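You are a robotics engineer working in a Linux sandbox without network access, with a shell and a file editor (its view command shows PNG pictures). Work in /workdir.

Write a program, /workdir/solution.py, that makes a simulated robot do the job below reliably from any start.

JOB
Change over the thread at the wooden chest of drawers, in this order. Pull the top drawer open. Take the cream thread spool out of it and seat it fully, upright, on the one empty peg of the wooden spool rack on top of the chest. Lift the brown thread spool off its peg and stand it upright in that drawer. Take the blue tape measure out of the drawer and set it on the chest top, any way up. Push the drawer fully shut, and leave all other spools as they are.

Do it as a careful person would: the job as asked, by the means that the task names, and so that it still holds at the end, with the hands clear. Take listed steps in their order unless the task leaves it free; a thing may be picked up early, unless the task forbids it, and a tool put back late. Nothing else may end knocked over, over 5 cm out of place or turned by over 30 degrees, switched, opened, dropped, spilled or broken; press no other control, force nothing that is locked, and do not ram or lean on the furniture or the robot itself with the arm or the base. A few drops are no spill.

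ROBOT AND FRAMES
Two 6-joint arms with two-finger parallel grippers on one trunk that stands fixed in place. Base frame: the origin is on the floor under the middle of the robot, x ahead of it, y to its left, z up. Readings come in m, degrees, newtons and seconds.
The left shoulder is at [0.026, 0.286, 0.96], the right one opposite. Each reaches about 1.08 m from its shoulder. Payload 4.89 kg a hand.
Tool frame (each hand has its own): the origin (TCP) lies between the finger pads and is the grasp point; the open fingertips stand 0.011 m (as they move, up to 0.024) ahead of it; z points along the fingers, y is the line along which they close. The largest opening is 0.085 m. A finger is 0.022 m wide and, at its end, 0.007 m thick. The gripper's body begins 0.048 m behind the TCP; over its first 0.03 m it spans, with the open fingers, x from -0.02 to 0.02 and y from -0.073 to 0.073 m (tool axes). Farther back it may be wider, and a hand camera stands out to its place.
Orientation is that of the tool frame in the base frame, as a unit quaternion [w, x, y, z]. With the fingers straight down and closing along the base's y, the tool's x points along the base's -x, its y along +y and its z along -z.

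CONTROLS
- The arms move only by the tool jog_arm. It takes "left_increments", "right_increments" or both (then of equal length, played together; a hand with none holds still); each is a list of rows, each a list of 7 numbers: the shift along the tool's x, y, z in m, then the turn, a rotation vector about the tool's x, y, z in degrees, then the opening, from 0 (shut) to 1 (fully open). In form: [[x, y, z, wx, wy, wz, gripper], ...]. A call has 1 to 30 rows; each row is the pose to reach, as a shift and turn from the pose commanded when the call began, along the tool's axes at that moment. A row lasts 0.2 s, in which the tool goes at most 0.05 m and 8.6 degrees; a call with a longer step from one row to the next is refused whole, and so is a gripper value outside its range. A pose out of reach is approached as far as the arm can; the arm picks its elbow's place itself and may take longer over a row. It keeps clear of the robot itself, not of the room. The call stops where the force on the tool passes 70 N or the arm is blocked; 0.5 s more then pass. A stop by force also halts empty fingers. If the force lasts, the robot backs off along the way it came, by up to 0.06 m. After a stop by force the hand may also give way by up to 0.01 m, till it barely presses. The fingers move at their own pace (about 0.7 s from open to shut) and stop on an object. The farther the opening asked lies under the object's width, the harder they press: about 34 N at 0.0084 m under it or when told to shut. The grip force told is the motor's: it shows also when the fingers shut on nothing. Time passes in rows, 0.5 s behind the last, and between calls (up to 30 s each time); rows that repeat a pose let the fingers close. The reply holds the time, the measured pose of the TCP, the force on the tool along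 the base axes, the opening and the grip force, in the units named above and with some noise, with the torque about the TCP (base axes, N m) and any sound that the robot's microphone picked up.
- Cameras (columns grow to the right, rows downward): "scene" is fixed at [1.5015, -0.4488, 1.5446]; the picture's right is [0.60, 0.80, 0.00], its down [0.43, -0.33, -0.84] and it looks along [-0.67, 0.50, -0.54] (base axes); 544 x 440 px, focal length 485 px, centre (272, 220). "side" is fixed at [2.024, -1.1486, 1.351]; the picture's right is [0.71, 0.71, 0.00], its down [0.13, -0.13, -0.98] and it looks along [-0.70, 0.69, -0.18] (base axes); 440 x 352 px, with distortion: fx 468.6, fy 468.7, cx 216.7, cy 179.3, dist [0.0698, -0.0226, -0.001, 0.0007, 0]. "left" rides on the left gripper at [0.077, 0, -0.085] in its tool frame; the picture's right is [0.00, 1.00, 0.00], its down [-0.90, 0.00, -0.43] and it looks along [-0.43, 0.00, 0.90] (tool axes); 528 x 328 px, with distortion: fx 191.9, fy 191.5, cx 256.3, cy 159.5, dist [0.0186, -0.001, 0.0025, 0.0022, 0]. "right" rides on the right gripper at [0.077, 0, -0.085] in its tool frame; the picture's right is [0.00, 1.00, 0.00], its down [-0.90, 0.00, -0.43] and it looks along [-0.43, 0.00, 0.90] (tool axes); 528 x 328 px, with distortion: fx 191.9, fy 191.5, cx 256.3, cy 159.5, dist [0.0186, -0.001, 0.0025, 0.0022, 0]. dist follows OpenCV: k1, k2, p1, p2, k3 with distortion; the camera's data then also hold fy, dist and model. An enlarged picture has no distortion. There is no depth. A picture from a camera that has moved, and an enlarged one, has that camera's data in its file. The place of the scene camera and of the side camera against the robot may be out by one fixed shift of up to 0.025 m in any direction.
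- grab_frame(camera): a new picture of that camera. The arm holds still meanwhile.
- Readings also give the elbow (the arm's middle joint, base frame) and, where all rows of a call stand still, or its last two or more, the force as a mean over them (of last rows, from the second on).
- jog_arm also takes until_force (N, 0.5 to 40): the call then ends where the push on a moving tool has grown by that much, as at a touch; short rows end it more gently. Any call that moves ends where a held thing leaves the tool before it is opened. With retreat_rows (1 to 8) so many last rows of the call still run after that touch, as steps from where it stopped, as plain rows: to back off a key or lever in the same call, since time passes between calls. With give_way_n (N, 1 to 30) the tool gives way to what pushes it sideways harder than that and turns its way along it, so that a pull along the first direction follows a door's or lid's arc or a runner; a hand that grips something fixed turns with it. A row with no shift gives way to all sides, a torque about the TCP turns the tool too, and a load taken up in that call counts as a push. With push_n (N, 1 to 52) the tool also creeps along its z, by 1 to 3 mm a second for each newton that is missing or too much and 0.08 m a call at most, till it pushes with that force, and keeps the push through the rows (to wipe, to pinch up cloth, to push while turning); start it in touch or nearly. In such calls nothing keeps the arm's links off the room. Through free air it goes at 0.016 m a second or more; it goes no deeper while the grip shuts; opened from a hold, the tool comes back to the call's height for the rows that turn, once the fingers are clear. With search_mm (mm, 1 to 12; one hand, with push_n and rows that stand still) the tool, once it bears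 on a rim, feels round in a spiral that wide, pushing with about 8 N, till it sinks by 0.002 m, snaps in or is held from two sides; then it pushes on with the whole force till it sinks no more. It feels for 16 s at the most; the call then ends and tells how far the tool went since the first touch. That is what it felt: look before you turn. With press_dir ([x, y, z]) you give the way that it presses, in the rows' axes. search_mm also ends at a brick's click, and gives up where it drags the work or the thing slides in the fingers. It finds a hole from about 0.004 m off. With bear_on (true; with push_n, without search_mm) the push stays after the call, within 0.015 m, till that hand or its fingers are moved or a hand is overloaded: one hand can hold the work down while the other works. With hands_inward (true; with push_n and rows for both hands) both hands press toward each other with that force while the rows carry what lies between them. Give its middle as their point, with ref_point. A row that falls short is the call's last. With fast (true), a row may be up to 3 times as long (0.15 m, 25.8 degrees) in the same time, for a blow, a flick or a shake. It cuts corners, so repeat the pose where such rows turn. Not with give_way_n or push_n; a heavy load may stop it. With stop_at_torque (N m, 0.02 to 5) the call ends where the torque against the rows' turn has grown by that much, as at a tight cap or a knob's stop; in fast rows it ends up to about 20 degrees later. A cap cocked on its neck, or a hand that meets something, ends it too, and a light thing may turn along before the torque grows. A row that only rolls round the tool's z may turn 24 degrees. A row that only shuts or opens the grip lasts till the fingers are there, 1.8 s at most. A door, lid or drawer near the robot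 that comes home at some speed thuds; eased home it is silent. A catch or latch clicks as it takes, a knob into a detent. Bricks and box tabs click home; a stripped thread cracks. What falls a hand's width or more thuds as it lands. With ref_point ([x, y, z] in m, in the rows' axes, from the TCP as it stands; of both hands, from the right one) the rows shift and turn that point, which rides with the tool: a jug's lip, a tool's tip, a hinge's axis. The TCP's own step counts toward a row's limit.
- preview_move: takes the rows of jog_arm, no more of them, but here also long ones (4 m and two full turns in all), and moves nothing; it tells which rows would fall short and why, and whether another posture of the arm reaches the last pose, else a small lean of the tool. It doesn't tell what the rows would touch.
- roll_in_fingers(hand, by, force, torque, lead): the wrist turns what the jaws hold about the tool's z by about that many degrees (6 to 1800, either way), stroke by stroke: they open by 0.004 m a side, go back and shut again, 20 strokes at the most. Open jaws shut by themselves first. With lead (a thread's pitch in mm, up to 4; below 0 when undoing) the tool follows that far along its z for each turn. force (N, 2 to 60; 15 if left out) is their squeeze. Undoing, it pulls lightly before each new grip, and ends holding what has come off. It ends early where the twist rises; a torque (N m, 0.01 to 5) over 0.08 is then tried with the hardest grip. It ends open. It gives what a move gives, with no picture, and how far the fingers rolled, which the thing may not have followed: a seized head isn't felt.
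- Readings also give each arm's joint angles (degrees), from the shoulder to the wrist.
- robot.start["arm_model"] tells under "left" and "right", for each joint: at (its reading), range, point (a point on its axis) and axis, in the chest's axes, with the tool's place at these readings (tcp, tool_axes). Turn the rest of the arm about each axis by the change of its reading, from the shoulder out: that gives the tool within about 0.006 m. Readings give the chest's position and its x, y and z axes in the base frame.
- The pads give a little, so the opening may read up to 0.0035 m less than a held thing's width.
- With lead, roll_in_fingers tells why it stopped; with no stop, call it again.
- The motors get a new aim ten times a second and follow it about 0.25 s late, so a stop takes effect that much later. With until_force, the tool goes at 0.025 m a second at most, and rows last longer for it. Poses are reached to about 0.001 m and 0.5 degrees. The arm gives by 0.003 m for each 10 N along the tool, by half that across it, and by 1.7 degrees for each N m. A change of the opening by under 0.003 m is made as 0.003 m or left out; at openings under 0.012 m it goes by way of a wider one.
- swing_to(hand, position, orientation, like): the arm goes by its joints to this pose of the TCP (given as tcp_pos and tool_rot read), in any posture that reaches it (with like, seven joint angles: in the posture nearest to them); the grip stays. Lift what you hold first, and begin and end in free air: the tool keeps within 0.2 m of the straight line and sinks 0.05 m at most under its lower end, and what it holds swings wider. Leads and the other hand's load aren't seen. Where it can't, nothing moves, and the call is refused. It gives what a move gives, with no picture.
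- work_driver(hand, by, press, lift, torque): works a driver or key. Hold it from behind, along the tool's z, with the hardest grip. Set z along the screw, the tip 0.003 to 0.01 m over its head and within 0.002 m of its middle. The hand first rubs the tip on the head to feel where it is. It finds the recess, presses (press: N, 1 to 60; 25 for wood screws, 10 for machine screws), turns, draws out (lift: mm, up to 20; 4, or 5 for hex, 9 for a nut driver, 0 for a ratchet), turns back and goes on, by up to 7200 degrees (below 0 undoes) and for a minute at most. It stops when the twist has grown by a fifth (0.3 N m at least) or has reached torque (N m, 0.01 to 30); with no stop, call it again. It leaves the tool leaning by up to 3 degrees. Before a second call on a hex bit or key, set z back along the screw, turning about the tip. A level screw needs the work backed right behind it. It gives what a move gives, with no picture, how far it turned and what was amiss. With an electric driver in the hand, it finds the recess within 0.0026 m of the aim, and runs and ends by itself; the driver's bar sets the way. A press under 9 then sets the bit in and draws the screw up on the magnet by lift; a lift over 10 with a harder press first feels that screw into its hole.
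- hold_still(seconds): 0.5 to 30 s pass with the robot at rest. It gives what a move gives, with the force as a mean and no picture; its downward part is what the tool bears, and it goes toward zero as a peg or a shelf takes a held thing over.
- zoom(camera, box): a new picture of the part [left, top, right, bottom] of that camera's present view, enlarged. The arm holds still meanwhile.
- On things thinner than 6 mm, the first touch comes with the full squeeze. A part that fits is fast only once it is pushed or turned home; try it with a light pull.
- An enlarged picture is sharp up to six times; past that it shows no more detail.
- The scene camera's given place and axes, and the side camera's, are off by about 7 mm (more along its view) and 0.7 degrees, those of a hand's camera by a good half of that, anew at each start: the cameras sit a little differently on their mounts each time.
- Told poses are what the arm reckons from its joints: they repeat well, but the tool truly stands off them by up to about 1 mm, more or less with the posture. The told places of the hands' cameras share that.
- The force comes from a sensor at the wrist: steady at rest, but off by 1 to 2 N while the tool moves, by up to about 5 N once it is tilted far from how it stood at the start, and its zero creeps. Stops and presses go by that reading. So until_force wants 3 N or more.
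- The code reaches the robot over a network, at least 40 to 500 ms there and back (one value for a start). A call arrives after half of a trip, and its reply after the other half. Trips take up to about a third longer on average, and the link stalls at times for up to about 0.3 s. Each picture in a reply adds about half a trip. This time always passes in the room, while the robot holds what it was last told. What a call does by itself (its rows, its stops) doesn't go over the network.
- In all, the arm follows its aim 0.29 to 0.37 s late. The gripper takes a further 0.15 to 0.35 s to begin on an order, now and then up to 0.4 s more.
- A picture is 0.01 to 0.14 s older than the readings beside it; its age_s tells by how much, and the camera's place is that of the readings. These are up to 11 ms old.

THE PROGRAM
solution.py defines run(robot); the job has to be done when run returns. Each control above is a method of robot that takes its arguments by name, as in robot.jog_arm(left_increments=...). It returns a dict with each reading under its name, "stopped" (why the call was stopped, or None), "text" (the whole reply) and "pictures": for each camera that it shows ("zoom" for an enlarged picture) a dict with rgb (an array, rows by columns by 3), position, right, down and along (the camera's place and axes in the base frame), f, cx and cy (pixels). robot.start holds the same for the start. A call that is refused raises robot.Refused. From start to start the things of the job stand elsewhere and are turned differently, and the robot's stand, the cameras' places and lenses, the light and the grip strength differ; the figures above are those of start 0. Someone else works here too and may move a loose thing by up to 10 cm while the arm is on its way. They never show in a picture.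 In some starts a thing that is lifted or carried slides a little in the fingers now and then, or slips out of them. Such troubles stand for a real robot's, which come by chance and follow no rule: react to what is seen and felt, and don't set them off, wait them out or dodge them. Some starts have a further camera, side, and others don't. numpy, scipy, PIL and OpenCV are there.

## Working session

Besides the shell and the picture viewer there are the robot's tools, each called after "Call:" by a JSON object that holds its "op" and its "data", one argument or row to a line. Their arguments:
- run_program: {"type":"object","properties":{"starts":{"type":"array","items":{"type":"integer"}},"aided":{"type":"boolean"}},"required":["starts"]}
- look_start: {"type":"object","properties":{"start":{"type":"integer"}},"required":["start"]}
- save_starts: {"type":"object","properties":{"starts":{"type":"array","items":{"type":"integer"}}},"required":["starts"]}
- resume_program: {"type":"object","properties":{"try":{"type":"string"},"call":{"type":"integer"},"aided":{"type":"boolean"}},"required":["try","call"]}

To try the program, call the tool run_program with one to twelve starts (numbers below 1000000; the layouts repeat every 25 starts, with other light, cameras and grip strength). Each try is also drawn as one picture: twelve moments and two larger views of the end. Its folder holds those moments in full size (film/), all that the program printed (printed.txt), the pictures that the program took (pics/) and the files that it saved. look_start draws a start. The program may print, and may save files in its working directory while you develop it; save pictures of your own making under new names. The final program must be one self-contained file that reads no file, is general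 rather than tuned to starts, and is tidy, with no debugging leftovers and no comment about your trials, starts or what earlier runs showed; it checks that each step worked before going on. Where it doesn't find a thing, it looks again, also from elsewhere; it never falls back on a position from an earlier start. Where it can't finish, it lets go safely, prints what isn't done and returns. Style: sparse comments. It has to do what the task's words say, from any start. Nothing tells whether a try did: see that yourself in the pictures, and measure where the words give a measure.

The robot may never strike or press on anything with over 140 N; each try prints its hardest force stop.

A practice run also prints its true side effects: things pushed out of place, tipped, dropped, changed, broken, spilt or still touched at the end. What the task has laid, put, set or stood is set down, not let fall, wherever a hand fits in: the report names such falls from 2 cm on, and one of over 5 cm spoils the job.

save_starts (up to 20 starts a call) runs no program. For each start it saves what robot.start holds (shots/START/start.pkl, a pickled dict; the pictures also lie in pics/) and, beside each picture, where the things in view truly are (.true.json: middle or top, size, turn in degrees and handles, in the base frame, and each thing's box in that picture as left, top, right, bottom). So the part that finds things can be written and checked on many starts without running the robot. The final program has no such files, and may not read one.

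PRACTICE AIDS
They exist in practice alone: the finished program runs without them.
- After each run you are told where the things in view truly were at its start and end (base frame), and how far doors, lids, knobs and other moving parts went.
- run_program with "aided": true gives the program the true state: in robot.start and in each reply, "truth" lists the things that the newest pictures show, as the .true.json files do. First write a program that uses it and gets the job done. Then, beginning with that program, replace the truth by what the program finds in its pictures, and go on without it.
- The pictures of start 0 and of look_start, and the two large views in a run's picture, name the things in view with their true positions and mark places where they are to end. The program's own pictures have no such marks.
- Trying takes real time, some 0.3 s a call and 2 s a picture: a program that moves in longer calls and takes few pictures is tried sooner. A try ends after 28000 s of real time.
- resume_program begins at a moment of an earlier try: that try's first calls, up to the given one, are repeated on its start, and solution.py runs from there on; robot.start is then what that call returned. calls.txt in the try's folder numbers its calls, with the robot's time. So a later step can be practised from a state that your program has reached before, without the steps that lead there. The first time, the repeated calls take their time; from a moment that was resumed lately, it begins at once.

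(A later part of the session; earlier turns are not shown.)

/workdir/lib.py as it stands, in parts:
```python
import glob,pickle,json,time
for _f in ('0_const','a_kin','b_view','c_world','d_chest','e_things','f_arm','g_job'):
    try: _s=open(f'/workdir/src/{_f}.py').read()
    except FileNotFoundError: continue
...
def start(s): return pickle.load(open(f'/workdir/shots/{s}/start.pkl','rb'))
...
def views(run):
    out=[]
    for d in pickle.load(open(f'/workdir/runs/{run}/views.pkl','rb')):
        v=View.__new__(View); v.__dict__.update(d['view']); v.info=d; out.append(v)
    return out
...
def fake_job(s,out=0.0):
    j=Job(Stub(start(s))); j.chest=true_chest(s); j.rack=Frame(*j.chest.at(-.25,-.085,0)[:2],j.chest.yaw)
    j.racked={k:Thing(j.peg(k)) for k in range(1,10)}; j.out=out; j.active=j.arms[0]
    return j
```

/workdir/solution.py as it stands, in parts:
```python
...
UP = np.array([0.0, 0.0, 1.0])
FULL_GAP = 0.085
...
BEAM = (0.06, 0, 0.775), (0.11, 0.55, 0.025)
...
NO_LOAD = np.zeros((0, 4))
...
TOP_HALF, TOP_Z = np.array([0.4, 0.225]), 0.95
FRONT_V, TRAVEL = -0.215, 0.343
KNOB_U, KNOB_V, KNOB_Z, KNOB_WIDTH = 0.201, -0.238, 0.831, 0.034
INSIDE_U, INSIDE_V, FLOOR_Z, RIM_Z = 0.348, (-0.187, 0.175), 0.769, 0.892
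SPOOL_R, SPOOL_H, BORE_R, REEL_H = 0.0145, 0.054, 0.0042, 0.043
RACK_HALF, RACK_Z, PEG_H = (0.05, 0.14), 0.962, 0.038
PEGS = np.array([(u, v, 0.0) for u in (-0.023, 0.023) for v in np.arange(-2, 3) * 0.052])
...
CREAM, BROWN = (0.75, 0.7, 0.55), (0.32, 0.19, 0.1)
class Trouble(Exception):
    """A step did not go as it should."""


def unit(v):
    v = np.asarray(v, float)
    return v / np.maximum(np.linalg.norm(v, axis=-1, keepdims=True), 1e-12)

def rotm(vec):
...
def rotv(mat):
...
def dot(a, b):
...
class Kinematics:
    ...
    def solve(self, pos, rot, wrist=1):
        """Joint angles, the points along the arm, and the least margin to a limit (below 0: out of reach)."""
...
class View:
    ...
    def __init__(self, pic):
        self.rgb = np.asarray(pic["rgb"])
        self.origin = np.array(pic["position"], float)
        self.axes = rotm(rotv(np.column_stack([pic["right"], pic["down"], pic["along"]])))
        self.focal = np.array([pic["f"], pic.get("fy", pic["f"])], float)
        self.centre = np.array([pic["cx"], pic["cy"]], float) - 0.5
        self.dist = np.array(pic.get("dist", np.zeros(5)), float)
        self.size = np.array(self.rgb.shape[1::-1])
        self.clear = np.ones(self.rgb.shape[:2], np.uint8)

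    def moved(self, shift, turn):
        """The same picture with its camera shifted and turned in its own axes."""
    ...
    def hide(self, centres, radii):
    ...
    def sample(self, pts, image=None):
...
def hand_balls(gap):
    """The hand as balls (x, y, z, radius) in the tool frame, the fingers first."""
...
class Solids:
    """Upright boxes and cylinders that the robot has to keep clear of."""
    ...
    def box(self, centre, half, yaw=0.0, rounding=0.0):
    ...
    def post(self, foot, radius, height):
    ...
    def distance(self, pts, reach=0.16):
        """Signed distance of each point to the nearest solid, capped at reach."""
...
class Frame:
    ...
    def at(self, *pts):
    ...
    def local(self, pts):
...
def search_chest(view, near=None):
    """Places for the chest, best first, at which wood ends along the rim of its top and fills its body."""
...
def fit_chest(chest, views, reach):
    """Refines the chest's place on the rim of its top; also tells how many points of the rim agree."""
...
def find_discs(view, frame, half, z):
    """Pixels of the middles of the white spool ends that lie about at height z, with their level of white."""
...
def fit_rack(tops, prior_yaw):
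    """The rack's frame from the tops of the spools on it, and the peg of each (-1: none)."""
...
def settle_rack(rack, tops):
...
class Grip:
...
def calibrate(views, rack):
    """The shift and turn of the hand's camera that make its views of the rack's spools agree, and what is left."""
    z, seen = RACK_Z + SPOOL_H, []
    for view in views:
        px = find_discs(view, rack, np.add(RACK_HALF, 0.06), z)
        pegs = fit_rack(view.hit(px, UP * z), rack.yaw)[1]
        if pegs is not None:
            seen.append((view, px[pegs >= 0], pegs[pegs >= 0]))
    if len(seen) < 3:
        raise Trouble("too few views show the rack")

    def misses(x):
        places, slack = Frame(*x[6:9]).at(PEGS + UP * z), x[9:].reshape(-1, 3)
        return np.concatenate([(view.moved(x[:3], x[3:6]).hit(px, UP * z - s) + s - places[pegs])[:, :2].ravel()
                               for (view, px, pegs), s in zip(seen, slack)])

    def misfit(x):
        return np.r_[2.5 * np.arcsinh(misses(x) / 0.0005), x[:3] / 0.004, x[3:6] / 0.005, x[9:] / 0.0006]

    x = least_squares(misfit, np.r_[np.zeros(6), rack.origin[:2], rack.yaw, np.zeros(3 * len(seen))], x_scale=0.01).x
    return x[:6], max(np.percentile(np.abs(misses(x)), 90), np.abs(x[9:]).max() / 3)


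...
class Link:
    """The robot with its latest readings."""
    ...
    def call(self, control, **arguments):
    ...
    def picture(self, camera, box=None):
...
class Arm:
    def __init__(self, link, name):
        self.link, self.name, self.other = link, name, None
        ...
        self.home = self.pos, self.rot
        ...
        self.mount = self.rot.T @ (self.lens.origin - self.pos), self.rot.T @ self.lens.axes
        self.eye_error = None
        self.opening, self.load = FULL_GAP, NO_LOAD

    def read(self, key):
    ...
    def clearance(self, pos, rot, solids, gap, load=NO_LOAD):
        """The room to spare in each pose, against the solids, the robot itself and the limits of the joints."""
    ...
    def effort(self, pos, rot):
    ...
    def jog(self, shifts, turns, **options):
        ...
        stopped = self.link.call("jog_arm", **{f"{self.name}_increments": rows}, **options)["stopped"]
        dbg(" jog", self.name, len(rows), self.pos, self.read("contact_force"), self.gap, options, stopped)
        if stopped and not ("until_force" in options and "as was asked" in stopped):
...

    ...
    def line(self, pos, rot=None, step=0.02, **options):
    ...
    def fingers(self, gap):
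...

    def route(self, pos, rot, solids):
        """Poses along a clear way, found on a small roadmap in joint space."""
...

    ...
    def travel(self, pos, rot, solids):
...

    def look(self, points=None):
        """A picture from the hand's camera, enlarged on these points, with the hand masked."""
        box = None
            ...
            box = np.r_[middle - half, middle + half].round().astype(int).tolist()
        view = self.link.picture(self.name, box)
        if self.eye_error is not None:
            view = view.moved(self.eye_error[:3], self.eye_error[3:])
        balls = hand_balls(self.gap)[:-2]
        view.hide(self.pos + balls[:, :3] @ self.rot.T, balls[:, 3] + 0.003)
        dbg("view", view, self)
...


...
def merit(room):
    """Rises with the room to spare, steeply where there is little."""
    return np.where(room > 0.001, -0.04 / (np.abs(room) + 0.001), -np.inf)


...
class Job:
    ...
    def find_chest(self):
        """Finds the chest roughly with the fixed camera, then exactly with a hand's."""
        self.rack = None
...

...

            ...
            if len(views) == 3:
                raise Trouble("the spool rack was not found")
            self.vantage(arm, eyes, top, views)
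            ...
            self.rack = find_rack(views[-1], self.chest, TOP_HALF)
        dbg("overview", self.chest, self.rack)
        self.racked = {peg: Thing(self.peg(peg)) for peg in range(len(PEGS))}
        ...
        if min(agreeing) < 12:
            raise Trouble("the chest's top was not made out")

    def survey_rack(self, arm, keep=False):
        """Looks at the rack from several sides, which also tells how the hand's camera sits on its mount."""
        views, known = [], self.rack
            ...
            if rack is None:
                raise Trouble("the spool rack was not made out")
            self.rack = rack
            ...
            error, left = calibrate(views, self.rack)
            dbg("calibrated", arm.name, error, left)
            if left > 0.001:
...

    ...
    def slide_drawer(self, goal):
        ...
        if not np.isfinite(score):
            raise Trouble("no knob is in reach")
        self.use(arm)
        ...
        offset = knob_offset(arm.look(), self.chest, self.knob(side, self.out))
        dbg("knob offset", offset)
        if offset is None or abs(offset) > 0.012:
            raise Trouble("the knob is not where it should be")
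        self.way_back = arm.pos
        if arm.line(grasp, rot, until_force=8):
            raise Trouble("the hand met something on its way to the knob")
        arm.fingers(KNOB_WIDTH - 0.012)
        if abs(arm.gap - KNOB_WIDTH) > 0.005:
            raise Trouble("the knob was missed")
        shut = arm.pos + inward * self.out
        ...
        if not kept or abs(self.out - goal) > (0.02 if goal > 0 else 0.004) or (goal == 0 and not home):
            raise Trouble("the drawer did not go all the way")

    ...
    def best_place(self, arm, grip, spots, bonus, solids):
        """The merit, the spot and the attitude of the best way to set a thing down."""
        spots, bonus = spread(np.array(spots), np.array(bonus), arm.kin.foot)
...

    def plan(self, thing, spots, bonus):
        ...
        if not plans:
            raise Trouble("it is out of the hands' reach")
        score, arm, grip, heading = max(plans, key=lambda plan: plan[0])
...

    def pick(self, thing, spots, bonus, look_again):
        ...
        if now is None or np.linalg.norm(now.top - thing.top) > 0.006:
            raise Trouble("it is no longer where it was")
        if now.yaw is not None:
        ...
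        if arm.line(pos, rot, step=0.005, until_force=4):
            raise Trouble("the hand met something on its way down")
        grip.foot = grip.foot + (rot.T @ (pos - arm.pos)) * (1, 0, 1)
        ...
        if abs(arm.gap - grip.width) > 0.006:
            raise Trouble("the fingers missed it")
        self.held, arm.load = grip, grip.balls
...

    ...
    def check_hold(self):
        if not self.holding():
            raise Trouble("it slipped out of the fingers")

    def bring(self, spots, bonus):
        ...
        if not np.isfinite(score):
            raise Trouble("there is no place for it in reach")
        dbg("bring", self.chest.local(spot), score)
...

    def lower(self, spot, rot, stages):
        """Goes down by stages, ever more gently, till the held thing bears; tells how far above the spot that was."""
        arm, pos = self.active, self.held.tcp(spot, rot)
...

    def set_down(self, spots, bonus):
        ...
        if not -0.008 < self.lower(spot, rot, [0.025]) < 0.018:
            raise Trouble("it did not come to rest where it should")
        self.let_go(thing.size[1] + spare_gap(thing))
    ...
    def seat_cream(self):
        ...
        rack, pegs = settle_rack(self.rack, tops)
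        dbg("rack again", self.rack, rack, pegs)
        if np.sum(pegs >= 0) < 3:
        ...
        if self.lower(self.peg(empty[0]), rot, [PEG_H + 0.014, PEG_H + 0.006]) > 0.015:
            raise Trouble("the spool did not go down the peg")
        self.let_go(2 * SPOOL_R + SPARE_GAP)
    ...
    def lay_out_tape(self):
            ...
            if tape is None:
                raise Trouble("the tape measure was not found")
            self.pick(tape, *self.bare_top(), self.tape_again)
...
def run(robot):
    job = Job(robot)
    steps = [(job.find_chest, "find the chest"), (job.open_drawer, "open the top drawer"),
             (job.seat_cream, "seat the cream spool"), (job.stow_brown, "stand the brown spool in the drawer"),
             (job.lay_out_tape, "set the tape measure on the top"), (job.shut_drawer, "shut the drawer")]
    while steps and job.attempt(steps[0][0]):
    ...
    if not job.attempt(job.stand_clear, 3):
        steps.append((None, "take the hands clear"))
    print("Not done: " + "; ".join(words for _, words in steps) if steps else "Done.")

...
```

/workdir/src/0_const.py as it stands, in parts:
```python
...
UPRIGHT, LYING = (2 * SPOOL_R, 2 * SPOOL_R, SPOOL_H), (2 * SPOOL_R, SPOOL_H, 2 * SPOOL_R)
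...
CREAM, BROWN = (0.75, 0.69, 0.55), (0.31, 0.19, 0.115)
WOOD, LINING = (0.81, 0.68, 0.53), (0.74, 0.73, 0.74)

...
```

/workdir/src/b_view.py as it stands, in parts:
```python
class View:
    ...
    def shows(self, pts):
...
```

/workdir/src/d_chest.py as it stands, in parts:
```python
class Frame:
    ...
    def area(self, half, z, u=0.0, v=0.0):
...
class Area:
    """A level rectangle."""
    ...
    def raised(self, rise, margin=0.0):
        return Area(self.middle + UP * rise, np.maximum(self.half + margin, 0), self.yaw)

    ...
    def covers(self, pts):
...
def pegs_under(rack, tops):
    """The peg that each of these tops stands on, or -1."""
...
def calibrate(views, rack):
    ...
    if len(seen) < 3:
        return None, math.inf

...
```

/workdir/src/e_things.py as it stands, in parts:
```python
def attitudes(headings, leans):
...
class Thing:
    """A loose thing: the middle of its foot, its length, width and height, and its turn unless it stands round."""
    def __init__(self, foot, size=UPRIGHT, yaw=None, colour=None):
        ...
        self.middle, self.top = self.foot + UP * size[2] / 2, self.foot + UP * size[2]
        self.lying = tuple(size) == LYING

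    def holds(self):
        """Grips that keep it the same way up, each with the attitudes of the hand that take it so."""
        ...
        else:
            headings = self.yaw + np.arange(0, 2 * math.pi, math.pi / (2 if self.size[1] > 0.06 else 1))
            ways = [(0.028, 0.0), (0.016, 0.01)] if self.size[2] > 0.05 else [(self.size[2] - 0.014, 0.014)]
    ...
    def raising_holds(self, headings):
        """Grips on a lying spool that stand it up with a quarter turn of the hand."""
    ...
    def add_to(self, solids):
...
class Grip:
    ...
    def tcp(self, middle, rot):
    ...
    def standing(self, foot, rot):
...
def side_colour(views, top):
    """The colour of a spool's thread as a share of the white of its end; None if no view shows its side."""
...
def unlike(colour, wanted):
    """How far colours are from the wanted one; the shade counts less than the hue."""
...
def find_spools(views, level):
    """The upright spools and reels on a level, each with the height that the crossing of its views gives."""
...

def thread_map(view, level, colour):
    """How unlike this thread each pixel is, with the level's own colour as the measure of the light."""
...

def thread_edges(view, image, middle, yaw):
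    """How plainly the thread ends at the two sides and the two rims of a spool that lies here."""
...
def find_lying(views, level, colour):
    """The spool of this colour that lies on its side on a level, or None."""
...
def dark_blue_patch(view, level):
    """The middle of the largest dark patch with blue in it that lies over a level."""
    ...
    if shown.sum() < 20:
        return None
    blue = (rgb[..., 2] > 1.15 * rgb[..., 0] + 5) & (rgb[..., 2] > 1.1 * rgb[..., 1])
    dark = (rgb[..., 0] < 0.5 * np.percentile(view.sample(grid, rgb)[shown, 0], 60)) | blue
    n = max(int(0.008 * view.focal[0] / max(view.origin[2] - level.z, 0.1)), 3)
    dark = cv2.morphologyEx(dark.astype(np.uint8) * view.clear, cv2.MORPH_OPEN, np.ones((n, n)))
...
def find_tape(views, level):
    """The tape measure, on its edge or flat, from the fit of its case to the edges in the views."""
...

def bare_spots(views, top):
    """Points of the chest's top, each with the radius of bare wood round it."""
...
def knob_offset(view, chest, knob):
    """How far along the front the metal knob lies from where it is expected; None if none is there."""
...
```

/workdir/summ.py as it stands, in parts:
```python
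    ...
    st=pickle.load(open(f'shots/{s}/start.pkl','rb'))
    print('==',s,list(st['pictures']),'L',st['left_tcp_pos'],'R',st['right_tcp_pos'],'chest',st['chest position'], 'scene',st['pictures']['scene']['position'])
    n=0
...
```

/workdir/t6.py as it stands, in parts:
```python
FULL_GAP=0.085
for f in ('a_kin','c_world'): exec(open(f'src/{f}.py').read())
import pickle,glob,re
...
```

```bash
cd /workdir && python3 - <<'E'
def sub(f,a,b,n=1):
    s=open(f'src/{f}.py').read(); assert s.count(a)>=1,(f,a); 
    if n==1: assert s.count(a)==1,(f,a,s.count(a))
    open(f'src/{f}.py','w').write(s.replace(a,b))
sub('0_const','WOOD, LINING = (0.81, 0.68, 0.53), (0.74, 0.73, 0.74)','WOOD = (0.81, 0.68, 0.53)')
sub('0_const','''    """A step did not go as it should."""
''','''    """A step did not go as it should."""


class OutOfReach(Trouble):
    """No way of holding a thing suits both its place and its goal."""
''')
s=open('src/e_things.py').read()
a=s.index('def thread_map'); b=s.index('def thread_edges')
s=s[:a]+'''def thread_map(view, colour):
    """How unlike this thread each pixel is."""
    rgb = cv2.GaussianBlur(view.rgb.astype(np.float32), (0, 0), 0.8) / view.tint
    white = np.percentile(rgb[view.clear > 0, 0], 75) / 0.8
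    return np.where(view.clear > 0, np.minimum(unlike(rgb / white, colour), 0.6), math.nan).astype(np.float32)


'''+s[b:]
s=s.replace('thread_map(view, level, colour)','thread_map(view, colour)')
s=s.replace('''    dark = (rgb[..., 0] < 0.5 * np.percentile(view.sample(grid, rgb)[shown, 0], 60)) | blue
''','''    limit = 0.5 * np.percentile(view.sample(grid, rgb)[shown, 0], 60)
    dark = (rgb[..., 0] < np.minimum(limit, 1.45 * rgb[..., 1] + 5)) | blue
''')
open('src/e_things.py','w').write(s)
sub('b_view','''        self.clear = np.ones(self.rgb.shape[:2], np.uint8)
''','''        self.clear, self.tint = np.ones(self.rgb.shape[:2], np.uint8), np.ones(3)
''')
sub('f_arm','self.eye_error = None','self.eye_error, self.tint = None, np.ones(3)')
sub('f_arm','''        balls = hand_balls(self.gap)[:-2]
''','''        balls, view.tint = np.r_[hand_balls(self.gap)[:-2], self.load], self.tint
''')
sub('f_arm','with the hand masked.','with the hand and its load masked.')
E
cat > src/g_job.py <<'E'


def merit(room):
    """Rises with the room to spare, steeply where there is little."""
    return np.where(room > 0.001, -0.04 / (np.abs(room) + 0.001), -np.inf)


def spread(arm, spots, bonus):
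    """A goal: a few of the best spots, well apart and near the arm, with a bonus for each spot and heading."""
    kept = []
    for i in np.argsort(8 * np.linalg.norm(spots - arm.kin.foot, axis=1) - bonus):
        if len(kept) < 14 and all(np.linalg.norm(spots[i] - spots[k]) > 0.05 for k in kept):
            kept.append(i)
    return spots[kept], np.tile(bonus[kept, None], 24)


def halo(point, radius):
    return point + radius * np.array(list(itertools.product((-1, 1), repeat=3)))


def rise_over(feet):
    return np.where(feet[..., 2:] < RIM_Z, 0.125, 0.066) * UP


def gather(things, solids):
    for thing in things:
        thing.add_to(solids)
    return solids


class Room:
    """What is known of the chest and the things at it."""

    def __init__(self):
        self.chest = self.rack = self.free_peg = self.brown_peg = None
        self.out = 0.0
        self.racked, self.loose = {}, {FLOOR_Z: [], TOP_Z: []}

    def peg(self, index):
        return self.rack.at(PEGS[index] + UP * RACK_Z)

    def knob(self, side, out):
        return self.chest.at(side * KNOB_U, KNOB_V - out, KNOB_Z)

    def top(self):
        return self.chest.area(TOP_HALF, TOP_Z)

    def drawer(self, back=INSIDE_V[1]):
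        front, back = INSIDE_V[0] - self.out, back - self.out
        return self.chest.area((INSIDE_U, (back - front) / 2), FLOOR_Z, v=(front + back) / 2)

    def open_part(self):
        return self.drawer(self.out - TOP_HALF[1])

    def furniture(self, out):
        solids, (half_u, half_v), both = Solids(), TOP_HALF, np.array([-1, 1])

        def block(*spans):
            low, high = np.sort(spans).T
            solids.box(self.chest.at((low + high) / 2), (high - low) / 2, self.chest.yaw)

        solids.box(*BEAM)
        solids.post(np.zeros(3), 0.05, 2.0)
        block(both * half_u, both * half_v, (TOP_Z - 0.024, TOP_Z if self.rack else TOP_Z + 0.17))
        block(both * half_u, (FRONT_V, half_v), (0, 0.735))
        block(both * half_u, (INSIDE_V[1] - out, half_v), (0, TOP_Z - 0.024))
        block(both * 0.383, (FRONT_V - out, INSIDE_V[0] - out), (0.735, TOP_Z - 0.024))
        block(both * INSIDE_U, (FRONT_V - out, 0), (0.735, FLOOR_Z))
        for side in both:
            block((side * INSIDE_U, side * (INSIDE_U + 0.014)), (FRONT_V - out, 0), (0.735, RIM_Z))
            block((side * INSIDE_U, side * half_u), (FRONT_V, half_v), (0, TOP_Z - 0.024))
        # Keep out of where a wall may be behind, low furniture ahead, and tall things at the end away from the rack.
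        block(both * 3, (half_v + 0.035, 1), (0, 3))
        block(both * 3, (-3, -0.72), (0, 0.8))
        if self.rack:
            far = -np.sign(self.chest.local(self.rack.origin)[0])
            block((far * 0.1, far * half_u), (-0.1, half_v), (TOP_Z, TOP_Z + 0.16))
            block((far * 0.48, far * 2), (-half_v, half_v), (0, 1.33))
            solids.box(self.rack.at(0, 0, TOP_Z), (*RACK_HALF, RACK_Z - TOP_Z), self.rack.yaw)
            for peg in set(range(len(PEGS))) - set(self.racked):
                solids.post(self.peg(peg), 0.003, PEG_H)
        return solids

    def solids(self, but=None):
        solids = self.furniture(self.out)
        for side in (-1, 1):
            solids.post(self.knob(side, self.out) - UP * KNOB_WIDTH / 2, KNOB_WIDTH / 2, KNOB_WIDTH)
        things = itertools.chain(self.racked.values(), *self.loose.values())
        return gather((thing for thing in things if not thing.same(but)), solids)

    def forget(self, thing):
        self.racked = {peg: other for peg, other in self.racked.items() if not other.same(thing)}
        self.loose = {z: [other for other in things if not other.same(thing)] for z, things in self.loose.items()}


class Scout(Room):
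    """Finds things with the cameras."""

    def __init__(self, robot):
        super().__init__()
        self.link = Link(robot)
        self.arms = left, right = [Arm(self.link, name) for name in ("left", "right")]
        left.other, right.other = right, left
        self.arm = None
        self.fresh, self.looked, self.overviews = {}, [], []

    def use(self, arm):
        if self.arm not in (None, arm):
            self.arm.travel(*self.arm.home, self.solids())
        self.arm = arm

    def use_nearest(self, point):
        if self.arm is None or not len(self.arm.load):
            self.use(min(self.arms, key=lambda arm: np.linalg.norm((arm.kin.foot - point)[:2])))

    def vantage(self, eye_area, points):
        """A view from the place in this area that shows most of these points and differs from the earlier ones."""
        arm, eyes = self.arm, eye_area.points(max(eye_area.half.min() / 1.2, 0.07))
        rot = attitudes(self.chest.yaw + np.radians(np.arange(0, 360, 22.5)), (5, 20, 35, 50, 65))
        eyes, rot = np.repeat(eyes, len(rot), 0), np.tile(rot, (len(eyes), 1, 1))
        pos, axes = eyes - rot @ arm.mount[0], rot @ arm.mount[1]
        x, y, depth = np.moveaxis((points - eyes[:, None]) @ axes, -1, 0)
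        score = 8 * ((np.abs(x) < 1.25 * depth) & (y > -0.75 * depth) & (y < 0.18 * depth)).mean(1)
        score -= 0.6 * arm.effort(pos, rot)
        score += np.min([np.minimum(10 * np.linalg.norm(eyes - view.origin, axis=1), 2)
                         + np.minimum(np.linalg.norm(rotv(axes @ view.axes.T), axis=1), 1)
                         for view in self.looked] or [0], 0)
        solids = self.solids()
        keep = np.argsort(-score - 100 * (arm.kin.solve(pos, rot)[2] > 0.15))[:300]
        score = score[keep] + 0.5 * merit(arm.clearance(pos[keep], rot[keep], solids, FULL_GAP, arm.load) - 0.01)
        if not np.isfinite(score.max()):
            raise Trouble("there is no place to look from")
        best = keep[score.argmax()]
        dbg("vantage", arm.name, self.chest.local(eyes[best]), score.max())
        if not len(arm.load):
            arm.fingers(FULL_GAP)
        arm.travel(pos[best], rot[best], solids)
        self.looked.append(arm.look())
        return self.looked[-1]

    def find_chest(self):
        """Finds the chest roughly with the fixed camera, then exactly with a hand's."""
        view = self.link.picture("scene")
        places = search_chest(view)
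        rack = fit_rack(find_discs(view, places[0][1].area(TOP_HALF + 0.3, RACK_Z + SPOOL_H)), places[0][1].yaw)

        def bears_rack(chest):
            return rack and chest.area(TOP_HALF, 0).covers(rack.origin) and abs(math.sin(rack.yaw - chest.yaw)) < 0.12

        self.chest = max(places, key=lambda place: place[0] * (1.3 if bears_rack(place[1]) else 1))[1]
        self.rack, self.racked = None, {}
        dbg("rough", self.chest, rack)
        self.use_nearest((rack or self.chest).origin)
        view = self.vantage(self.chest.area((0.55, 0.2), TOP_Z + 0.5, v=-0.2), self.top().points(0.1))
        self.chest = search_chest(view, self.chest)[0][1]
        self.rack = fit_rack(find_discs(view, self.top().raised(RACK_Z + SPOOL_H - TOP_Z)), self.chest.yaw)
        dbg("overview", self.chest, self.rack)
        if self.rack is None:
            raise Trouble("the spool rack was not found")
        self.racked = {peg: Thing(self.peg(peg)) for peg in range(len(PEGS))}
        closer = self.survey_rack()
        self.overviews = [self.arm.corrected(view)]
        self.chest, agreeing = fit_chest(self.chest, self.overviews + closer, 0.024)
        dbg("chest", self.chest, agreeing)
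        if min(agreeing) < 12:
            raise Trouble("the chest's top was not made out")
        empty = set(range(len(PEGS))) - set(self.racked)
        brown = min(self.racked, key=lambda peg: unlike(self.racked[peg].colour, BROWN))
        if len(empty) != 1 or unlike(self.racked[brown].colour, BROWN) > 0.25:
            raise Trouble("the rack does not show a brown spool and one empty peg")
        self.free_peg, self.brown_peg = empty.pop(), brown

    def survey_rack(self):
        """Looks at the rack from several sides, which also tells how the hand's camera sits on its mount."""
        arm, z, views = self.arm, RACK_Z + SPOOL_H, []
        if "rack" in self.fresh and arm.eye_error is not None:
            return self.fresh["rack"]
        for _ in range(5):
            views.append(self.vantage(self.rack.area(0.25, RACK_Z + 0.3), self.rack.at(PEGS * 1.7 + UP * z)))
            tops = np.concatenate([find_discs(view, self.rack.area(np.add(RACK_HALF, 0.11), z)) for view in views])
            rack = fit_rack(tops, self.rack.yaw)
            if rack and len(views) > 1 and len(set(pegs_under(rack, tops)) - {-1}) >= len(PEGS) - 1:
                if arm.eye_error is None:
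                    arm.eye_error = calibrate(views, rack)
                    dbg("calibrated", arm.name, arm.eye_error)
                if arm.eye_error is not None:
                    break
        else:
            raise Trouble("the spool rack was not made out")
        views = [arm.corrected(view) for view in views]
        arm.tint = wood_tint(views, self.top())
        tops = np.concatenate([find_discs(view, rack.area(np.add(RACK_HALF, 0.02), z)) for view in views])
        self.rack = settle_rack(rack, tops)
        pegs = pegs_under(self.rack, tops)
        middles = {peg: np.median(tops[pegs == peg], 0) for peg in set(pegs.tolist()) - {-1}}
        self.racked = {peg: Thing(top - UP * SPOOL_H, colour=side_colour(views, top)) for peg, top in middles.items()}
        dbg("rack", self.rack, arm.tint, self.racked)
        self.fresh["rack"] = views
        return views

    def survey(self, level):
        """Looks over the drawer's floor or the chest's top, and notes what stands on it."""
        if level.z in self.fresh:
            return self.fresh[level.z]
        self.use_nearest(level.middle)
        self.survey_rack()
        points, views = level.raised(0.02, -0.02).points(0.05), []
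        eyes = self.open_part().raised(0.4, (-0.03, -0.075)) if level.z == FLOOR_Z else level.raised(0.4, -0.03)
        for _ in range(2):
            self.vantage(eyes, points)
            views += [self.arm.look(points[side * level.frame.local(points)[:, 0] > -0.06]) for side in (-1, 1)]
        for view, spool in itertools.product(views, self.racked.values()):
            view.hide(np.linspace(spool.foot, spool.top, 4), np.full(4, 1.15 * SPOOL_R))
        tape = find_tape(views, level)
        self.loose[level.z], self.fresh[level.z] = find_spools(views, level) + [tape] * bool(tape), views
        dbg("survey", self.loose[level.z])
        return views

    def search_spool(self, colour):
        for level in (self.drawer(), self.top()):
            views = self.survey(level)
            spools = [thing for thing in self.loose[level.z] if thing.yaw is None and thing.size[2] > REEL_H + 0.005]
            best = min(spools, key=lambda spool: unlike(spool.colour, colour), default=None)
            if best and unlike(best.colour, colour) < 0.28:
                return Thing(best.foot, colour=colour)
            lying = find_lying(views, level, colour)
            if lying:
                self.loose[level.z].append(lying)
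                return lying
        raise Trouble("the spool was not found")

    def search_tape(self):
        for level in (self.drawer(), self.top()):
            self.survey(level)
            for thing in self.loose[level.z]:
                if thing.yaw is not None and not thing.lying:
                    return thing
        raise Trouble("the tape measure was not found")

    def see_again(self, thing):
        """The thing as it shows from close by; None if it is not about there."""
        view, near = self.arm.look(halo(thing.middle, 0.05)), Area(thing.foot, 0.06)
        if thing.yaw is not None:
            return find_lying([view], near, thing.colour) if thing.lying else find_tape([view], near)
        spools = [Thing(top - UP * SPOOL_H, colour=thing.colour) for top in find_discs(view, Area(thing.top, 0.03))]
        return next((spool for spool in spools if spool.same(thing)), None)

    def check_around(self, foot):
        """Makes sure that nothing unknown has come to stand near this spot of the drawer."""
        view, near = self.arm.look(halo(foot, 0.09)), Area(foot, 0.09)
        known = gather(self.loose[FLOOR_Z], Solids())
        for point in [spool.middle for spool in find_spools([view], near)] + [dark_blue_patch(view, near)]:
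            if point is not None and known.distance(point[None]) > 0.015:
                dbg("unknown", point)
                raise Trouble("something in the drawer has been moved")


class Handler(Scout):
    """Takes things and sets them down. A goal is a method that tells spots, and a bonus for each spot and heading."""

    def __init__(self, robot):
        super().__init__(robot)
        self.held = self.way_back = None

    def headings(self, bonus):
        return self.chest.yaw + np.tile(np.linspace(0, 2 * math.pi, bonus.shape[1], endpoint=False), len(bonus))

    def onto_peg(self, *_):
        return self.peg(self.free_peg)[None], np.zeros((1, 72))

    def free_floor(self, arm, thing, margin=0.007):
        need = thing.size[:2].max() / 2 + 0.024
        spots = self.open_part().raised(0, -need - margin).points(0.02)
        room = gather(self.loose[FLOOR_Z], Solids()).distance(spots + UP * 0.02, need + 0.032)
        return spread(arm, spots[room > need], 60 * room[room > need])

    def bare_top(self, arm, _):
        spots, room = bare_spots(self.overviews + self.survey_rack(), self.top())
        room = np.minimum(room, self.solids().distance(spots + UP * 0.04) + 0.02)
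        return spread(arm, spots[room > 0.036], 150 * np.minimum(room[room > 0.036], 0.055))

    def anywhere(self, arm, thing):
        return map(np.concatenate, zip(self.free_floor(arm, thing), self.bare_top(arm, thing)))

    def room_to_raise(self, arm, spool):
        """Where and how a spool may be laid so that the hand can stand it up."""
        spots, bonus = self.free_floor(arm, spool, 0.03)
        feet, solids = np.repeat(spots, bonus.shape[1], 0), self.solids()
        best = np.max([self.descent(arm, grip, grip.tcp(feet + UP * SPOOL_R, rot), rot, rise_over(feet), solids)
                       for grip, rot in spool.raising_holds(self.headings(bonus))], 0).reshape(bonus.shape)
        quarter = bonus.shape[1] // 4
        return spots, bonus + np.maximum(np.roll(best, quarter, 1), np.roll(best, -quarter, 1))

    def descent(self, arm, grip, pos, rot, way, solids, loaded_from=1.0):
        """The merit of each straight way from pos + way to pos."""
        way = np.broadcast_to(way, pos.shape)
        room = np.where(arm.kin.solve(pos + way, rot)[2] > 0.08, 1.0, -1.0)
        for share in (0, 1, 0.45, 0.25, 0.7, 0.1):
            ok, load = room > 0.001, grip.balls if share >= loaded_from else NO_LOAD
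            if ok.any():
                here = arm.clearance(pos[ok] + way[ok] * share, rot[ok], solids, grip.opening, load)
                room[ok] = np.minimum(room[ok], here)
        return merit(room) - 0.7 * arm.effort(pos, rot)

    def best_place(self, arm, grip, spots, bonus, solids):
        """The merit, the spot and the attitude of the best way to set a thing down."""
        if not len(spots):
            return -np.inf, None, None
        feet, rot = np.repeat(spots, bonus.shape[1], 0), attitudes(self.headings(bonus), [grip.lean])
        score = self.descent(arm, grip, grip.standing(feet, rot), rot, rise_over(feet), solids) + bonus.ravel()
        return score.max(), feet[score.argmax()], rot[score.argmax()]

    def plan(self, thing, holds, goal):
        """The arm, the grip, the attitude and the way in that suit both the thing and its goal."""
        solids, rise = self.solids(thing), rise_over(thing.foot)
        places = {arm: goal(arm, holds[0][0].thing) for arm in self.arms}
        for slanted in (False, True):
            picks, plans = [], []
            for arm, (grip, rot) in itertools.product(self.arms, holds):
                way = rot[:, :, 2] / rot[:, 2:, 2] * rise[2] if slanted else np.tile(rise, (len(rot), 1))
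                score = self.descent(arm, grip, grip.tcp(thing.middle, rot), rot, way, solids, 0.25 if slanted else 1)
                best = score.argmax()
                picks.append((score[best] - grip.cost - 1.5 * (arm.eye_error is None), arm, grip, rot[best], way[best]))
            for score, arm, grip, rot, way in sorted(picks, key=lambda pick: -pick[0]):
                if np.isfinite(score) and len(plans) < (40 if len(places[arm][0]) == 1 else 4):
                    score += self.best_place(arm, grip, *places[arm], solids)[0]
                    plans += [(score, arm, grip, rot, way)] * bool(np.isfinite(score))
            if plans:
                dbg("plan", *[(p[0], p[1].name, p[2].lean, p[2].middle, p[3][:, 2] @ self.chest.axes, slanted) for p in [max(plans, key=lambda plan: plan[0])]])
                return max(plans, key=lambda plan: plan[0])[1:]
            if thing.foot[2] > RIM_Z:
                break
        raise OutOfReach("it is out of the hands' reach")

    def pick(self, thing, goal, holds=None):
        arm, grip, rot, way = self.plan(thing, holds or thing.holds(), goal)
        self.use(arm)
        self.survey_rack()
        arm.fingers(grip.opening)
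        arm.travel(grip.tcp(thing.middle, rot) + way, rot, self.solids())
        now = self.see_again(thing)
        dbg("again", thing, now)
        if now is None or np.linalg.norm(now.top - thing.top) > 0.007 or abs(now.turn_from(thing)) > 0.25:
            raise Trouble("it is no longer where it was")
        if thing.foot[2] < RIM_Z:
            self.check_around(thing.foot)
        rot = rotm(UP * now.turn_from(thing)) @ rot
        pos = grip.tcp(now.middle, rot)
        self.way_back = grip.opening, pos + way
        arm.line(pos + way * (now.top[2] + 0.036 - pos[2]) / way[2], rot)
        if arm.line(pos, rot, step=0.005, until_force=4) and np.linalg.norm(arm.pos - pos) > 0.004:
            raise Trouble("the hand met something on its way down")
        grip.middle = grip.middle + (pos - arm.pos) @ rot * (1, 0, 1)
        arm.fingers(grip.width - 0.012)
        dbg("gripped", arm.gap, arm.read("contact_force"), arm.pos - pos)
        if abs(arm.gap - grip.width) > 0.007:
            raise Trouble("the fingers missed it")
        self.held, arm.load = grip, grip.balls
        self.forget(thing)
        self.back_off()
        self.check_hold()

    def holding(self):
        return self.held is not None and abs(self.arm.gap - self.held.width) < 0.007

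    def check_hold(self):
        if not self.holding():
            raise Trouble("it slipped out of the fingers")

    def back_off(self):
        way_back, self.way_back = self.way_back, None
        if way_back:
            self.arm.line(way_back[1], step=0.015)

    def let_go(self):
        if self.way_back:
            self.arm.fingers(self.way_back[0])
        self.held, self.arm.load = None, NO_LOAD
        self.back_off()

    def bring(self, goal):
        """Carries the held thing over the best spot of the goal."""
        arm, grip = self.arm, self.held
        score, spot, rot = self.best_place(arm, grip, *goal(arm, grip.thing), self.solids())
        if not np.isfinite(score):
            raise Trouble("there is no place for it in reach")
        dbg("bring", self.chest.local(spot), score, rot[:, 2] @ self.chest.axes)
        arm.travel(grip.standing(spot, rot) + rise_over(spot), rot, self.solids())
        self.check_hold()
        self.way_back = grip.opening, arm.pos
        return spot, rot

    def lower(self, spot, rot, stages):
        """Goes down by stages, ever more gently, till the held thing bears; tells how far above the spot that was."""
        arm, pos = self.arm, self.held.standing(spot, rot)
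        arm.line(pos + UP * stages[0], rot)
        for height in (*stages[1:], -0.01):
            if arm.line(pos + UP * height, rot, step=0.003, until_force=4):
                break
        self.check_hold()
        dbg("lowered", arm.pos - pos, arm.read("contact_force"))
        return arm.pos[2] - pos[2]

    def set_down(self, goal):
        thing = self.held.thing
        spot, rot = self.bring(goal)
        if spot[2] < RIM_Z:
            self.check_around(spot)
        if not -0.008 < self.lower(spot, rot, [0.03]) < 0.02:
            raise Trouble("it did not come to rest where it should")
        self.let_go()
        placed = Thing(spot, thing.size, None if thing.yaw is None else math.atan2(-rot[0, 1], rot[1, 1]), thing.colour)
        self.loose[FLOOR_Z if spot[2] < RIM_Z else TOP_Z].append(placed)
        now = self.see_again(placed)
        dbg("placed", placed, now)
        if now is None or not now.same(placed):
            raise Trouble("it does not stand where it was set down")
        return now

    def move(self, thing, goal, holds=None):
        self.pick(thing, goal, holds)
        return self.set_down(goal)

    def stand_up(self, spool):
        """Stands a fallen spool up in the drawer; where the hand has no room for that, it is first laid elsewhere."""
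        ends = np.radians([90, -90])
        try:
            return self.move(spool, self.free_floor, spool.raising_holds(spool.yaw + ends))
        except OutOfReach:
            spool = self.move(spool, self.room_to_raise)
        return self.move(spool, self.free_floor, spool.raising_holds(spool.yaw + ends))


class Job(Handler):
    def take_knob(self, goal):
        """Grips the knob that suits the whole way of the drawer best."""
        stations = np.linspace(self.out, goal, 4)
        scenes = [gather([*self.racked.values(), *self.loose[TOP_Z]], self.furniture(out)) for out in stations]
        slews, leans = np.array([0, -10, 10]), (55, 62, 70, 78)
        rot, inward, options = attitudes(self.chest.yaw + np.radians(90 + slews), leans), self.chest.axes[:, 1], []
        for arm, side in itertools.product(self.arms, (-1, 1)):
            rooms = [arm.clearance(self.knob(side, out) - inward * 0.007 - back * rot[:, :, 2], rot, solids, 0.06)
                     + 0.01 * (back == 0) for out, solids in zip(stations, scenes) for back in (0, 0.08)]
            score = merit(np.min(rooms, 0) - 0.004) - 0.1 * np.repeat(np.abs(slews), len(leans))
            options.append((score.max() - 0.3 * (arm is not self.arm), arm, side, rot[score.argmax()]))
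        score, arm, side, rot = max(options, key=lambda option: option[0])
        dbg("knob", np.array([o[0] for o in options]), arm.name, side, rot[:, 2] @ self.chest.axes)
        if not np.isfinite(score):
            raise Trouble("no knob is in reach")
        self.use(arm)
        knob = self.knob(side, self.out)
        arm.fingers(0.06)
        arm.travel(knob - inward * 0.007 - 0.08 * rot[:, 2], rot, self.solids())
        offset = knob_offset(arm.look(), self.chest, knob)
        dbg("knob offset", offset)
        if offset is None or abs(offset) > 0.012:
            raise Trouble("the knob is not where it should be")
        self.way_back = 0.06, arm.pos
        if arm.line(knob - inward * 0.007, rot, until_force=8):
            raise Trouble("the hand met something on its way to the knob")
        arm.fingers(KNOB_WIDTH - 0.012)
        if abs(arm.gap - KNOB_WIDTH) > 0.005:
            raise Trouble("the knob was missed")

    def slide_drawer(self, goal):
        """Draws or pushes the drawer till it is out by so much."""
        self.take_knob(goal)
        arm, rot, inward = self.arm, self.arm.rot, self.chest.axes[:, 1]
        shut, stuck = arm.pos + inward * self.out, False
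        try:
            if abs(goal - self.out) > 0.012:
                stuck = arm.line(shut - inward * max(goal, 0.008), rot, step=0.006, until_force=30, give_way_n=10)
            if goal == 0 and not stuck:
                pushing = -arm.read("contact_force") @ inward
                arm.line(shut + inward * 0.008, rot, step=0.001, until_force=float(np.clip(19 - pushing, 6, 19)))
        finally:
            self.out, self.way_back = max(dot(shut - arm.pos, inward), 0), (0.06, arm.pos - 0.08 * rot[:, 2])
            self.loose[FLOOR_Z] = []
        dbg("slid", dot(shut - arm.pos, inward))
        if abs(arm.gap - KNOB_WIDTH) > 0.006 or abs(self.out - goal) > (0.02 if goal else 0.002):
            raise Trouble("the drawer did not go all the way")
        self.let_go()

    def open_drawer(self):
        self.slide_drawer(TRAVEL - 0.003)

    def seat_cream(self):
        self.survey_rack()
        cream = self.racked.get(self.free_peg) or self.search_spool(CREAM)
        self.pick(self.stand_up(cream) if cream.lying else cream, self.onto_peg)
        rot = self.bring(self.onto_peg)[1]
        tops = find_discs(self.arm.look(), self.rack.area(np.add(RACK_HALF, 0.03), RACK_Z + SPOOL_H))
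        pegs = pegs_under(self.rack, tops)
        dbg("rack again", self.rack, settle_rack(self.rack, tops), pegs)
        if len(pegs) < 3 or not set(pegs) <= set(self.racked):
            raise Trouble("the rack is not as it was")
        self.rack = settle_rack(self.rack, tops)
        spot = self.peg(self.free_peg)
        above = self.lower(spot, rot, [PEG_H + 0.016, PEG_H + 0.006])
        if above > 0.02:
            self.arm.feel_in(-UP)
            above = self.arm.pos[2] - self.held.standing(spot, rot)[2]
            dbg("felt", self.arm.pos - self.held.standing(spot, rot))
        if above > 0.02:
            raise Trouble("the spool did not go down the peg")
        self.let_go()
        self.racked[self.free_peg] = Thing(spot)
        del self.fresh["rack"]
        spools = find_spools(self.survey_rack(), self.rack.area(RACK_HALF, RACK_Z))
        level = np.median([spool.top[2] for spool in spools])
        dbg("seated", level, [spool for spool in spools if spool.same(Thing(spot))])
        if not any(np.linalg.norm(spool.top - (*self.peg(self.free_peg)[:2], level)) < 0.005 for spool in spools):
            raise Trouble("the spool is not down on its peg")

    def stow_brown(self):
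        self.survey(self.drawer())
        self.survey_rack()
        brown = self.racked.get(self.brown_peg) or self.search_spool(BROWN)
        if brown.lying:
            self.stand_up(brown)
        else:
            self.move(brown, self.free_floor)

    def lay_out_tape(self):
        self.move(self.search_tape(), self.bare_top)

    def shut_drawer(self):
        self.slide_drawer(0.0)

    def stand_clear(self):
        self.use(None)

    def free_hand(self):
        """Brings the hand into free air; what it still holds is set down first."""
        if self.holding():
            self.back_off()
            self.survey(self.drawer())
            self.set_down(self.anywhere)
            self.fresh.clear()
        elif self.arm:
            self.let_go()

    def attempt(self, step, tries=6):
        """Tries a step till it works; after a trouble, everything is looked at anew, and from other places."""
        self.looked = []
        for _ in range(tries):
            try:
                self.free_hand()
                step()
                return True
            except Trouble as trouble:
                print(f"{step.__name__.replace('_', ' ')}: {trouble}")
                dbg("TROUBLE", trouble)
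                self.fresh.clear()
        return False


def run(robot):
    job = Job(robot)
    steps = [(job.find_chest, "find the chest"), (job.open_drawer, "open the top drawer"),
             (job.seat_cream, "seat the cream spool"), (job.stow_brown, "stand the brown spool in the drawer"),
             (job.lay_out_tape, "set the tape measure on the top"), (job.shut_drawer, "shut the drawer")]
    while steps and job.attempt(steps[0][0]):
        steps.pop(0)
    if not job.attempt(job.stand_clear, 3):
        steps.append((None, "take the hands clear"))
    print("Not done: " + "; ".join(words for _, words in steps) if steps else "Done.")
E
python3 - <<'E'
import os; os.chdir('/workdir')
def sub(f,a,b,n=1):
    s=open(f'src/{f}.py').read(); assert s.count(a)>=1,(f,a); 
    if n==1: assert s.count(a)==1,(f,a,s.count(a))
    open(f'src/{f}.py','w').write(s.replace(a,b))
sub('e_things','''    def holds(self):''','''    def same(self, other):
        return other is not None and np.linalg.norm(self.foot - other.foot) < 0.015

    def turn_from(self, other):
        period = math.pi / (2 if self.flat else 1)
        return 0.0 if self.yaw is None else (self.yaw - other.yaw + period / 2) % period - period / 2

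    def holds(self):''')
sub('e_things','self.lying = tuple(size) == LYING','self.lying, self.flat = tuple(size) == LYING, size[1] > SPOOL_H')
sub('e_things','(2 if self.size[1] > 0.06 else 1)','(2 if self.flat else 1)')
sub('e_things','''def bare_spots(''','''def wood_tint(views, top):
    """The camera's colour cast, from how it shows the chest's top."""
    pts = top.points(0.02)
    return np.median(np.concatenate([view.sample(pts)[view.shows(pts)] for view in views]), 0) / WOOD / 255


def bare_spots(''')
sub('d_chest','''    """The shift and turn of the hand's camera that make its views of the rack's spools agree, and what is left."""''','''    """The shift and turn of the hand's camera that make its views of the rack's spools agree; None if none does."""''')
sub('d_chest','return None, math.inf','return None')
sub('d_chest','''    return x[:6], max(np.percentile(np.abs(misses(x)), 90), np.abs(x[9:]).max() / 3)''','''    return x[:6] if np.percentile(np.abs(misses(x)), 90) < 0.001 and np.abs(x[9:]).max() < 0.003 else None''')
sub('d_chest','np.maximum(self.half + margin, 0)','np.maximum(self.half + margin, 0)')
sub('b_view','''self.clear, self.tint = np.ones(self.rgb.shape[:2], np.uint8), np.ones(3)''','''self.clear, self.tint, self.corrected = np.ones(self.rgb.shape[:2], np.uint8), np.ones(3), False''')
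sub('f_arm','''        view = self.link.picture(self.name, box)
        if self.eye_error is not None:
            view = view.moved(self.eye_error[:3], self.eye_error[3:])
''','''        view = self.corrected(self.link.picture(self.name, box))
''')
sub('f_arm','''    def look(self''','''    def corrected(self, view):
        if self.eye_error is not None and not view.corrected:
            view = view.moved(self.eye_error[:3], self.eye_error[3:])
            view.corrected = True
        return view

    def look(self''')
sub('f_arm','''    def route(self''','''    def feel_in(self, way):
        """Feels round till the held thing finds its hole, and pushes it home."""
        rows = [[0] * 6 + [self.opening / FULL_GAP]] * 10
        self.link.call("jog_arm", **{f"{self.name}_increments": rows}, push_n=6, search_mm=4,
                       press_dir=(way @ self.rot).tolist())
        dbg("feel", self.link.readings["text"])

    def route(self''')
E
cat > src/z_debug.py <<'E'


import pickle, time, traceback
np.set_printoptions(precision=4, suppress=True, linewidth=220)
_LOG = open("log.txt", "w"); _VIEWS = []; _JOB = [None]; _T0 = time.time()
def _fmt(a):
    if isinstance(a, Frame): return f"F({a.origin[0]:.4f},{a.origin[1]:.4f},{math.degrees(a.yaw):.2f})"
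    if isinstance(a, Thing): return f"T({a.foot},h{a.size[2]:.4f}" + (f",yaw{math.degrees(a.yaw):.1f}" if a.yaw is not None else "") + (f",c{np.round(a.colour,2)}" if a.colour is not None else "") + ")"
    if isinstance(a, dict) and a and isinstance(next(iter(a.values())), Thing): return "".join(f"\n    {k}: {_fmt(v)}" for k, v in a.items())
    if isinstance(a, list) and a and isinstance(a[0], Thing): return "".join(f"\n    {_fmt(v)}" for v in a)
    if isinstance(a, tuple): return " ".join(map(_fmt, a))
    if isinstance(a, float): return f"{a:.4f}"
    return str(a)
def dbg(*a):
    if a[0] == "view":
        view, arm = a[1:]
        _VIEWS.append(dict(view=view.__dict__, arm=arm.name, pos=arm.pos, rot=arm.rot, gap=arm.gap, truth=arm.link.readings.get("truth"), eye=arm.eye_error, out=_JOB[0].out))
        a = (" view", len(_VIEWS) - 1, round(view.focal[0]))
    r = _JOB[0].link.readings if _JOB[0] else {}
    print(f"[{_N[0]} {r.get('clock', 0):.0f} {time.time() - _T0:.0f}]", *map(_fmt, a), file=_LOG, flush=True)
_N = [0]
_init, _call, _run = Job.__init__, Link.call, run
_FAULTS = []
def _new_init(self, robot):
    _init(self, robot); _JOB[0] = self
    for key, faults in FAULTS:
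        if np.allclose(key, np.r_[robot.start["left_tcp_pos"], robot.start["right_tcp_pos"]], atol=2e-4): _FAULTS.extend(faults)
def _new_call(self, control, **k):
    _N[0] += 1
    return _call(self, control, **k)
_bring, _lower = Handler.bring, Handler.lower
def _what(job):
    t = job.held.thing
    return "tape" if t.colour is None and t.yaw is not None else "cream" if t.colour is not None and t.colour[1] > 0.4 else "brown"
def _new_bring(self, goal):
    if _FAULTS and _FAULTS[0][0] == _what(self):
        _, u, v, z = _FAULTS.pop(0)
        arm = self.arm; spot = self.chest.at(u, v, z); solids = self.solids()
        rot = attitudes(np.radians(np.arange(0, 360, 10)), [self.held.lean]); pos = self.held.standing(spot, rot)
        score = merit(arm.clearance(pos, rot, solids, 0.06)) - arm.effort(pos, rot)
        arm.travel(pos[score.argmax()], rot[score.argmax()], solids)
        arm.line(arm.pos, rotm(arm.rot[:, 1] * 0.3) @ arm.rot)
        was = arm.opening; arm.fingers(self.held.opening); arm.fingers(was)
        dbg("INJECTED drop", spot); raise Trouble("injected drop")
    return _bring(self, goal)
def _new_lower(self, spot, rot, stages):
    if _FAULTS and _FAULTS[0][0] == "peg" and len(stages) > 1:
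        spot = spot + self.chest.axes @ np.array([*_FAULTS.pop(0)[1:], 0]); dbg("INJECTED offset")
    return _lower(self, spot, rot, stages)
Job.__init__, Link.call, Handler.bring, Handler.lower = _new_init, _new_call, _new_bring, _new_lower
def run(robot):
    try:
        _run(robot)
    except Exception:
        print(traceback.format_exc()[-900:]); print(traceback.format_exc(), file=_LOG, flush=True)
    finally:
        pickle.dump(_VIEWS, open("views.pkl", "wb"))
E
cat > build.py <<'E'
import sys,re,pickle,numpy as np
files=['0_const','a_kin','b_view','c_world','d_chest','e_things','f_arm','g_job']
s=''.join(open(f'/workdir/src/{f}.py').read() for f in files)
mode=sys.argv[1] if len(sys.argv)>1 else 'dev'
if mode=='final':
    s=re.sub(r'(?m)^ *dbg\(.*\n','',s)
else:
    F=[]
    for k,v in (eval(sys.argv[2]) if len(sys.argv)>2 else {}).items():
        st=pickle.load(open(f'/workdir/shots/{k}/start.pkl','rb'))
        F.append((list(map(float,[*st['left_tcp_pos'],*st['right_tcp_pos']])),v))
    assert len({tuple(f[0]) for f in F})==len(F),'keys clash'
    s+=f"\nFAULTS = {F}\n"+open('/workdir/src/z_debug.py').read()
compile(s,'solution','exec')
open('/workdir/solution.py','w').write(s); print(len(s.splitlines()),'lines')
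E
python3 - <<'E'
import os; os.chdir('/workdir')
s=open('lib.py').read()
s=s.replace("v.__dict__.update(d['view']);","v.tint=np.array([1,.97,.88]); v.corrected=d['eye'] is not None; v.__dict__.update(d['view']);").replace("j.active=j.arms[0]","j.arm=j.arms[0]; j.free_peg=0; j.brown_peg=9")
open('lib.py','w').write(s)
E
python3 build.py; python3 -m pyflakes solution.py 2>&1 | head; python3 - <<'E'
import sys; sys.path.insert(0,'/workdir')
from lib import *
for s in range(25): print(s,start(s)['left_tcp_pos'],start(s)['right_tcp_pos'],end=' | ')
E
```

```text
1581 lines
python3.13: No module named pyflakes
0 [0.4355, 0.187, 1.2659] [0.5119, -0.228, 1.197] | 1 [0.4373, 0.3509, 1.2606] [0.4729, -0.0372, 1.1722] | 2 [0.4252, 0.4195, 1.2495] [0.3873, -0.0241, 1.2038] | 3 [0.4822, 0.3996, 1.2426] [0.388, -0.0222, 1.2142] | 4 [0.4464, 0.415, 1.1985] [0.4726, -0.0405, 1.1719] | 5 [0.4882, 0.2762, 1.2139] [0.5184, -0.2142, 1.2048] | 6 [0.3939, 0.3985, 1.2685] [0.388, 0.0062, 1.2198] | 7 [0.4079, 0.4568, 1.2124] [0.3873, 0.0208, 1.2543] | 8 [0.5094, 0.2339, 1.2001] [0.4579, -0.1232, 1.2086] | 9 [0.4448, 0.341, 1.2333] [0.3874, -0.0098, 1.2428] | 10 [0.4421, 0.3443, 1.2566] [0.3842, -0.0548, 1.2143] | 11 [0.4434, 0.1674, 1.2328] [0.4242, -0.2106, 1.2566] | 12 [0.4113, 0.3804, 1.2968] [0.4743, 0.002, 1.1714] | 13 [0.3619, 0.1388, 1.2757] [0.4496, -0.1511, 1.2279] | 14 [0.3669, 0.3004, 1.2989] [0.3889, -0.0046, 1.2696] | 15 [0.4115, 0.3808, 1.2598] [0.3832, -0.0611, 1.2361] | 16 [0.4083, 0.3843, 1.2762] [0.4692, -0.0666, 1.1723] | 17 [0.4783, 0.5431, 1.1962] [0.3878, -0.0084, 1.201] | 18 [0.3447, 0.1781, 1.291] [0.3672, -0.1256, 1.2947] | 19 [0.4125, 0.2344, 1.283] [0.4515, -0.1449, 1.2018] | 20 [0.4366, 0.3514, 1.2126] [0.3875, 0.0184, 1.2746] | 21 [0.41, 0.2398, 1.2765] [0.3557, -0.1543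, 1.2786] | 22 [0.4552, 0.4974, 1.1996] [0.3872, 0.024, 1.2701] | 23 [0.3451, 0.1774, 1.2993] [0.371, -0.113, 1.2757] | 24 [0.3877, -0.0089, 1.2253] [0.169, -0.8085, 1.2789] | 
```

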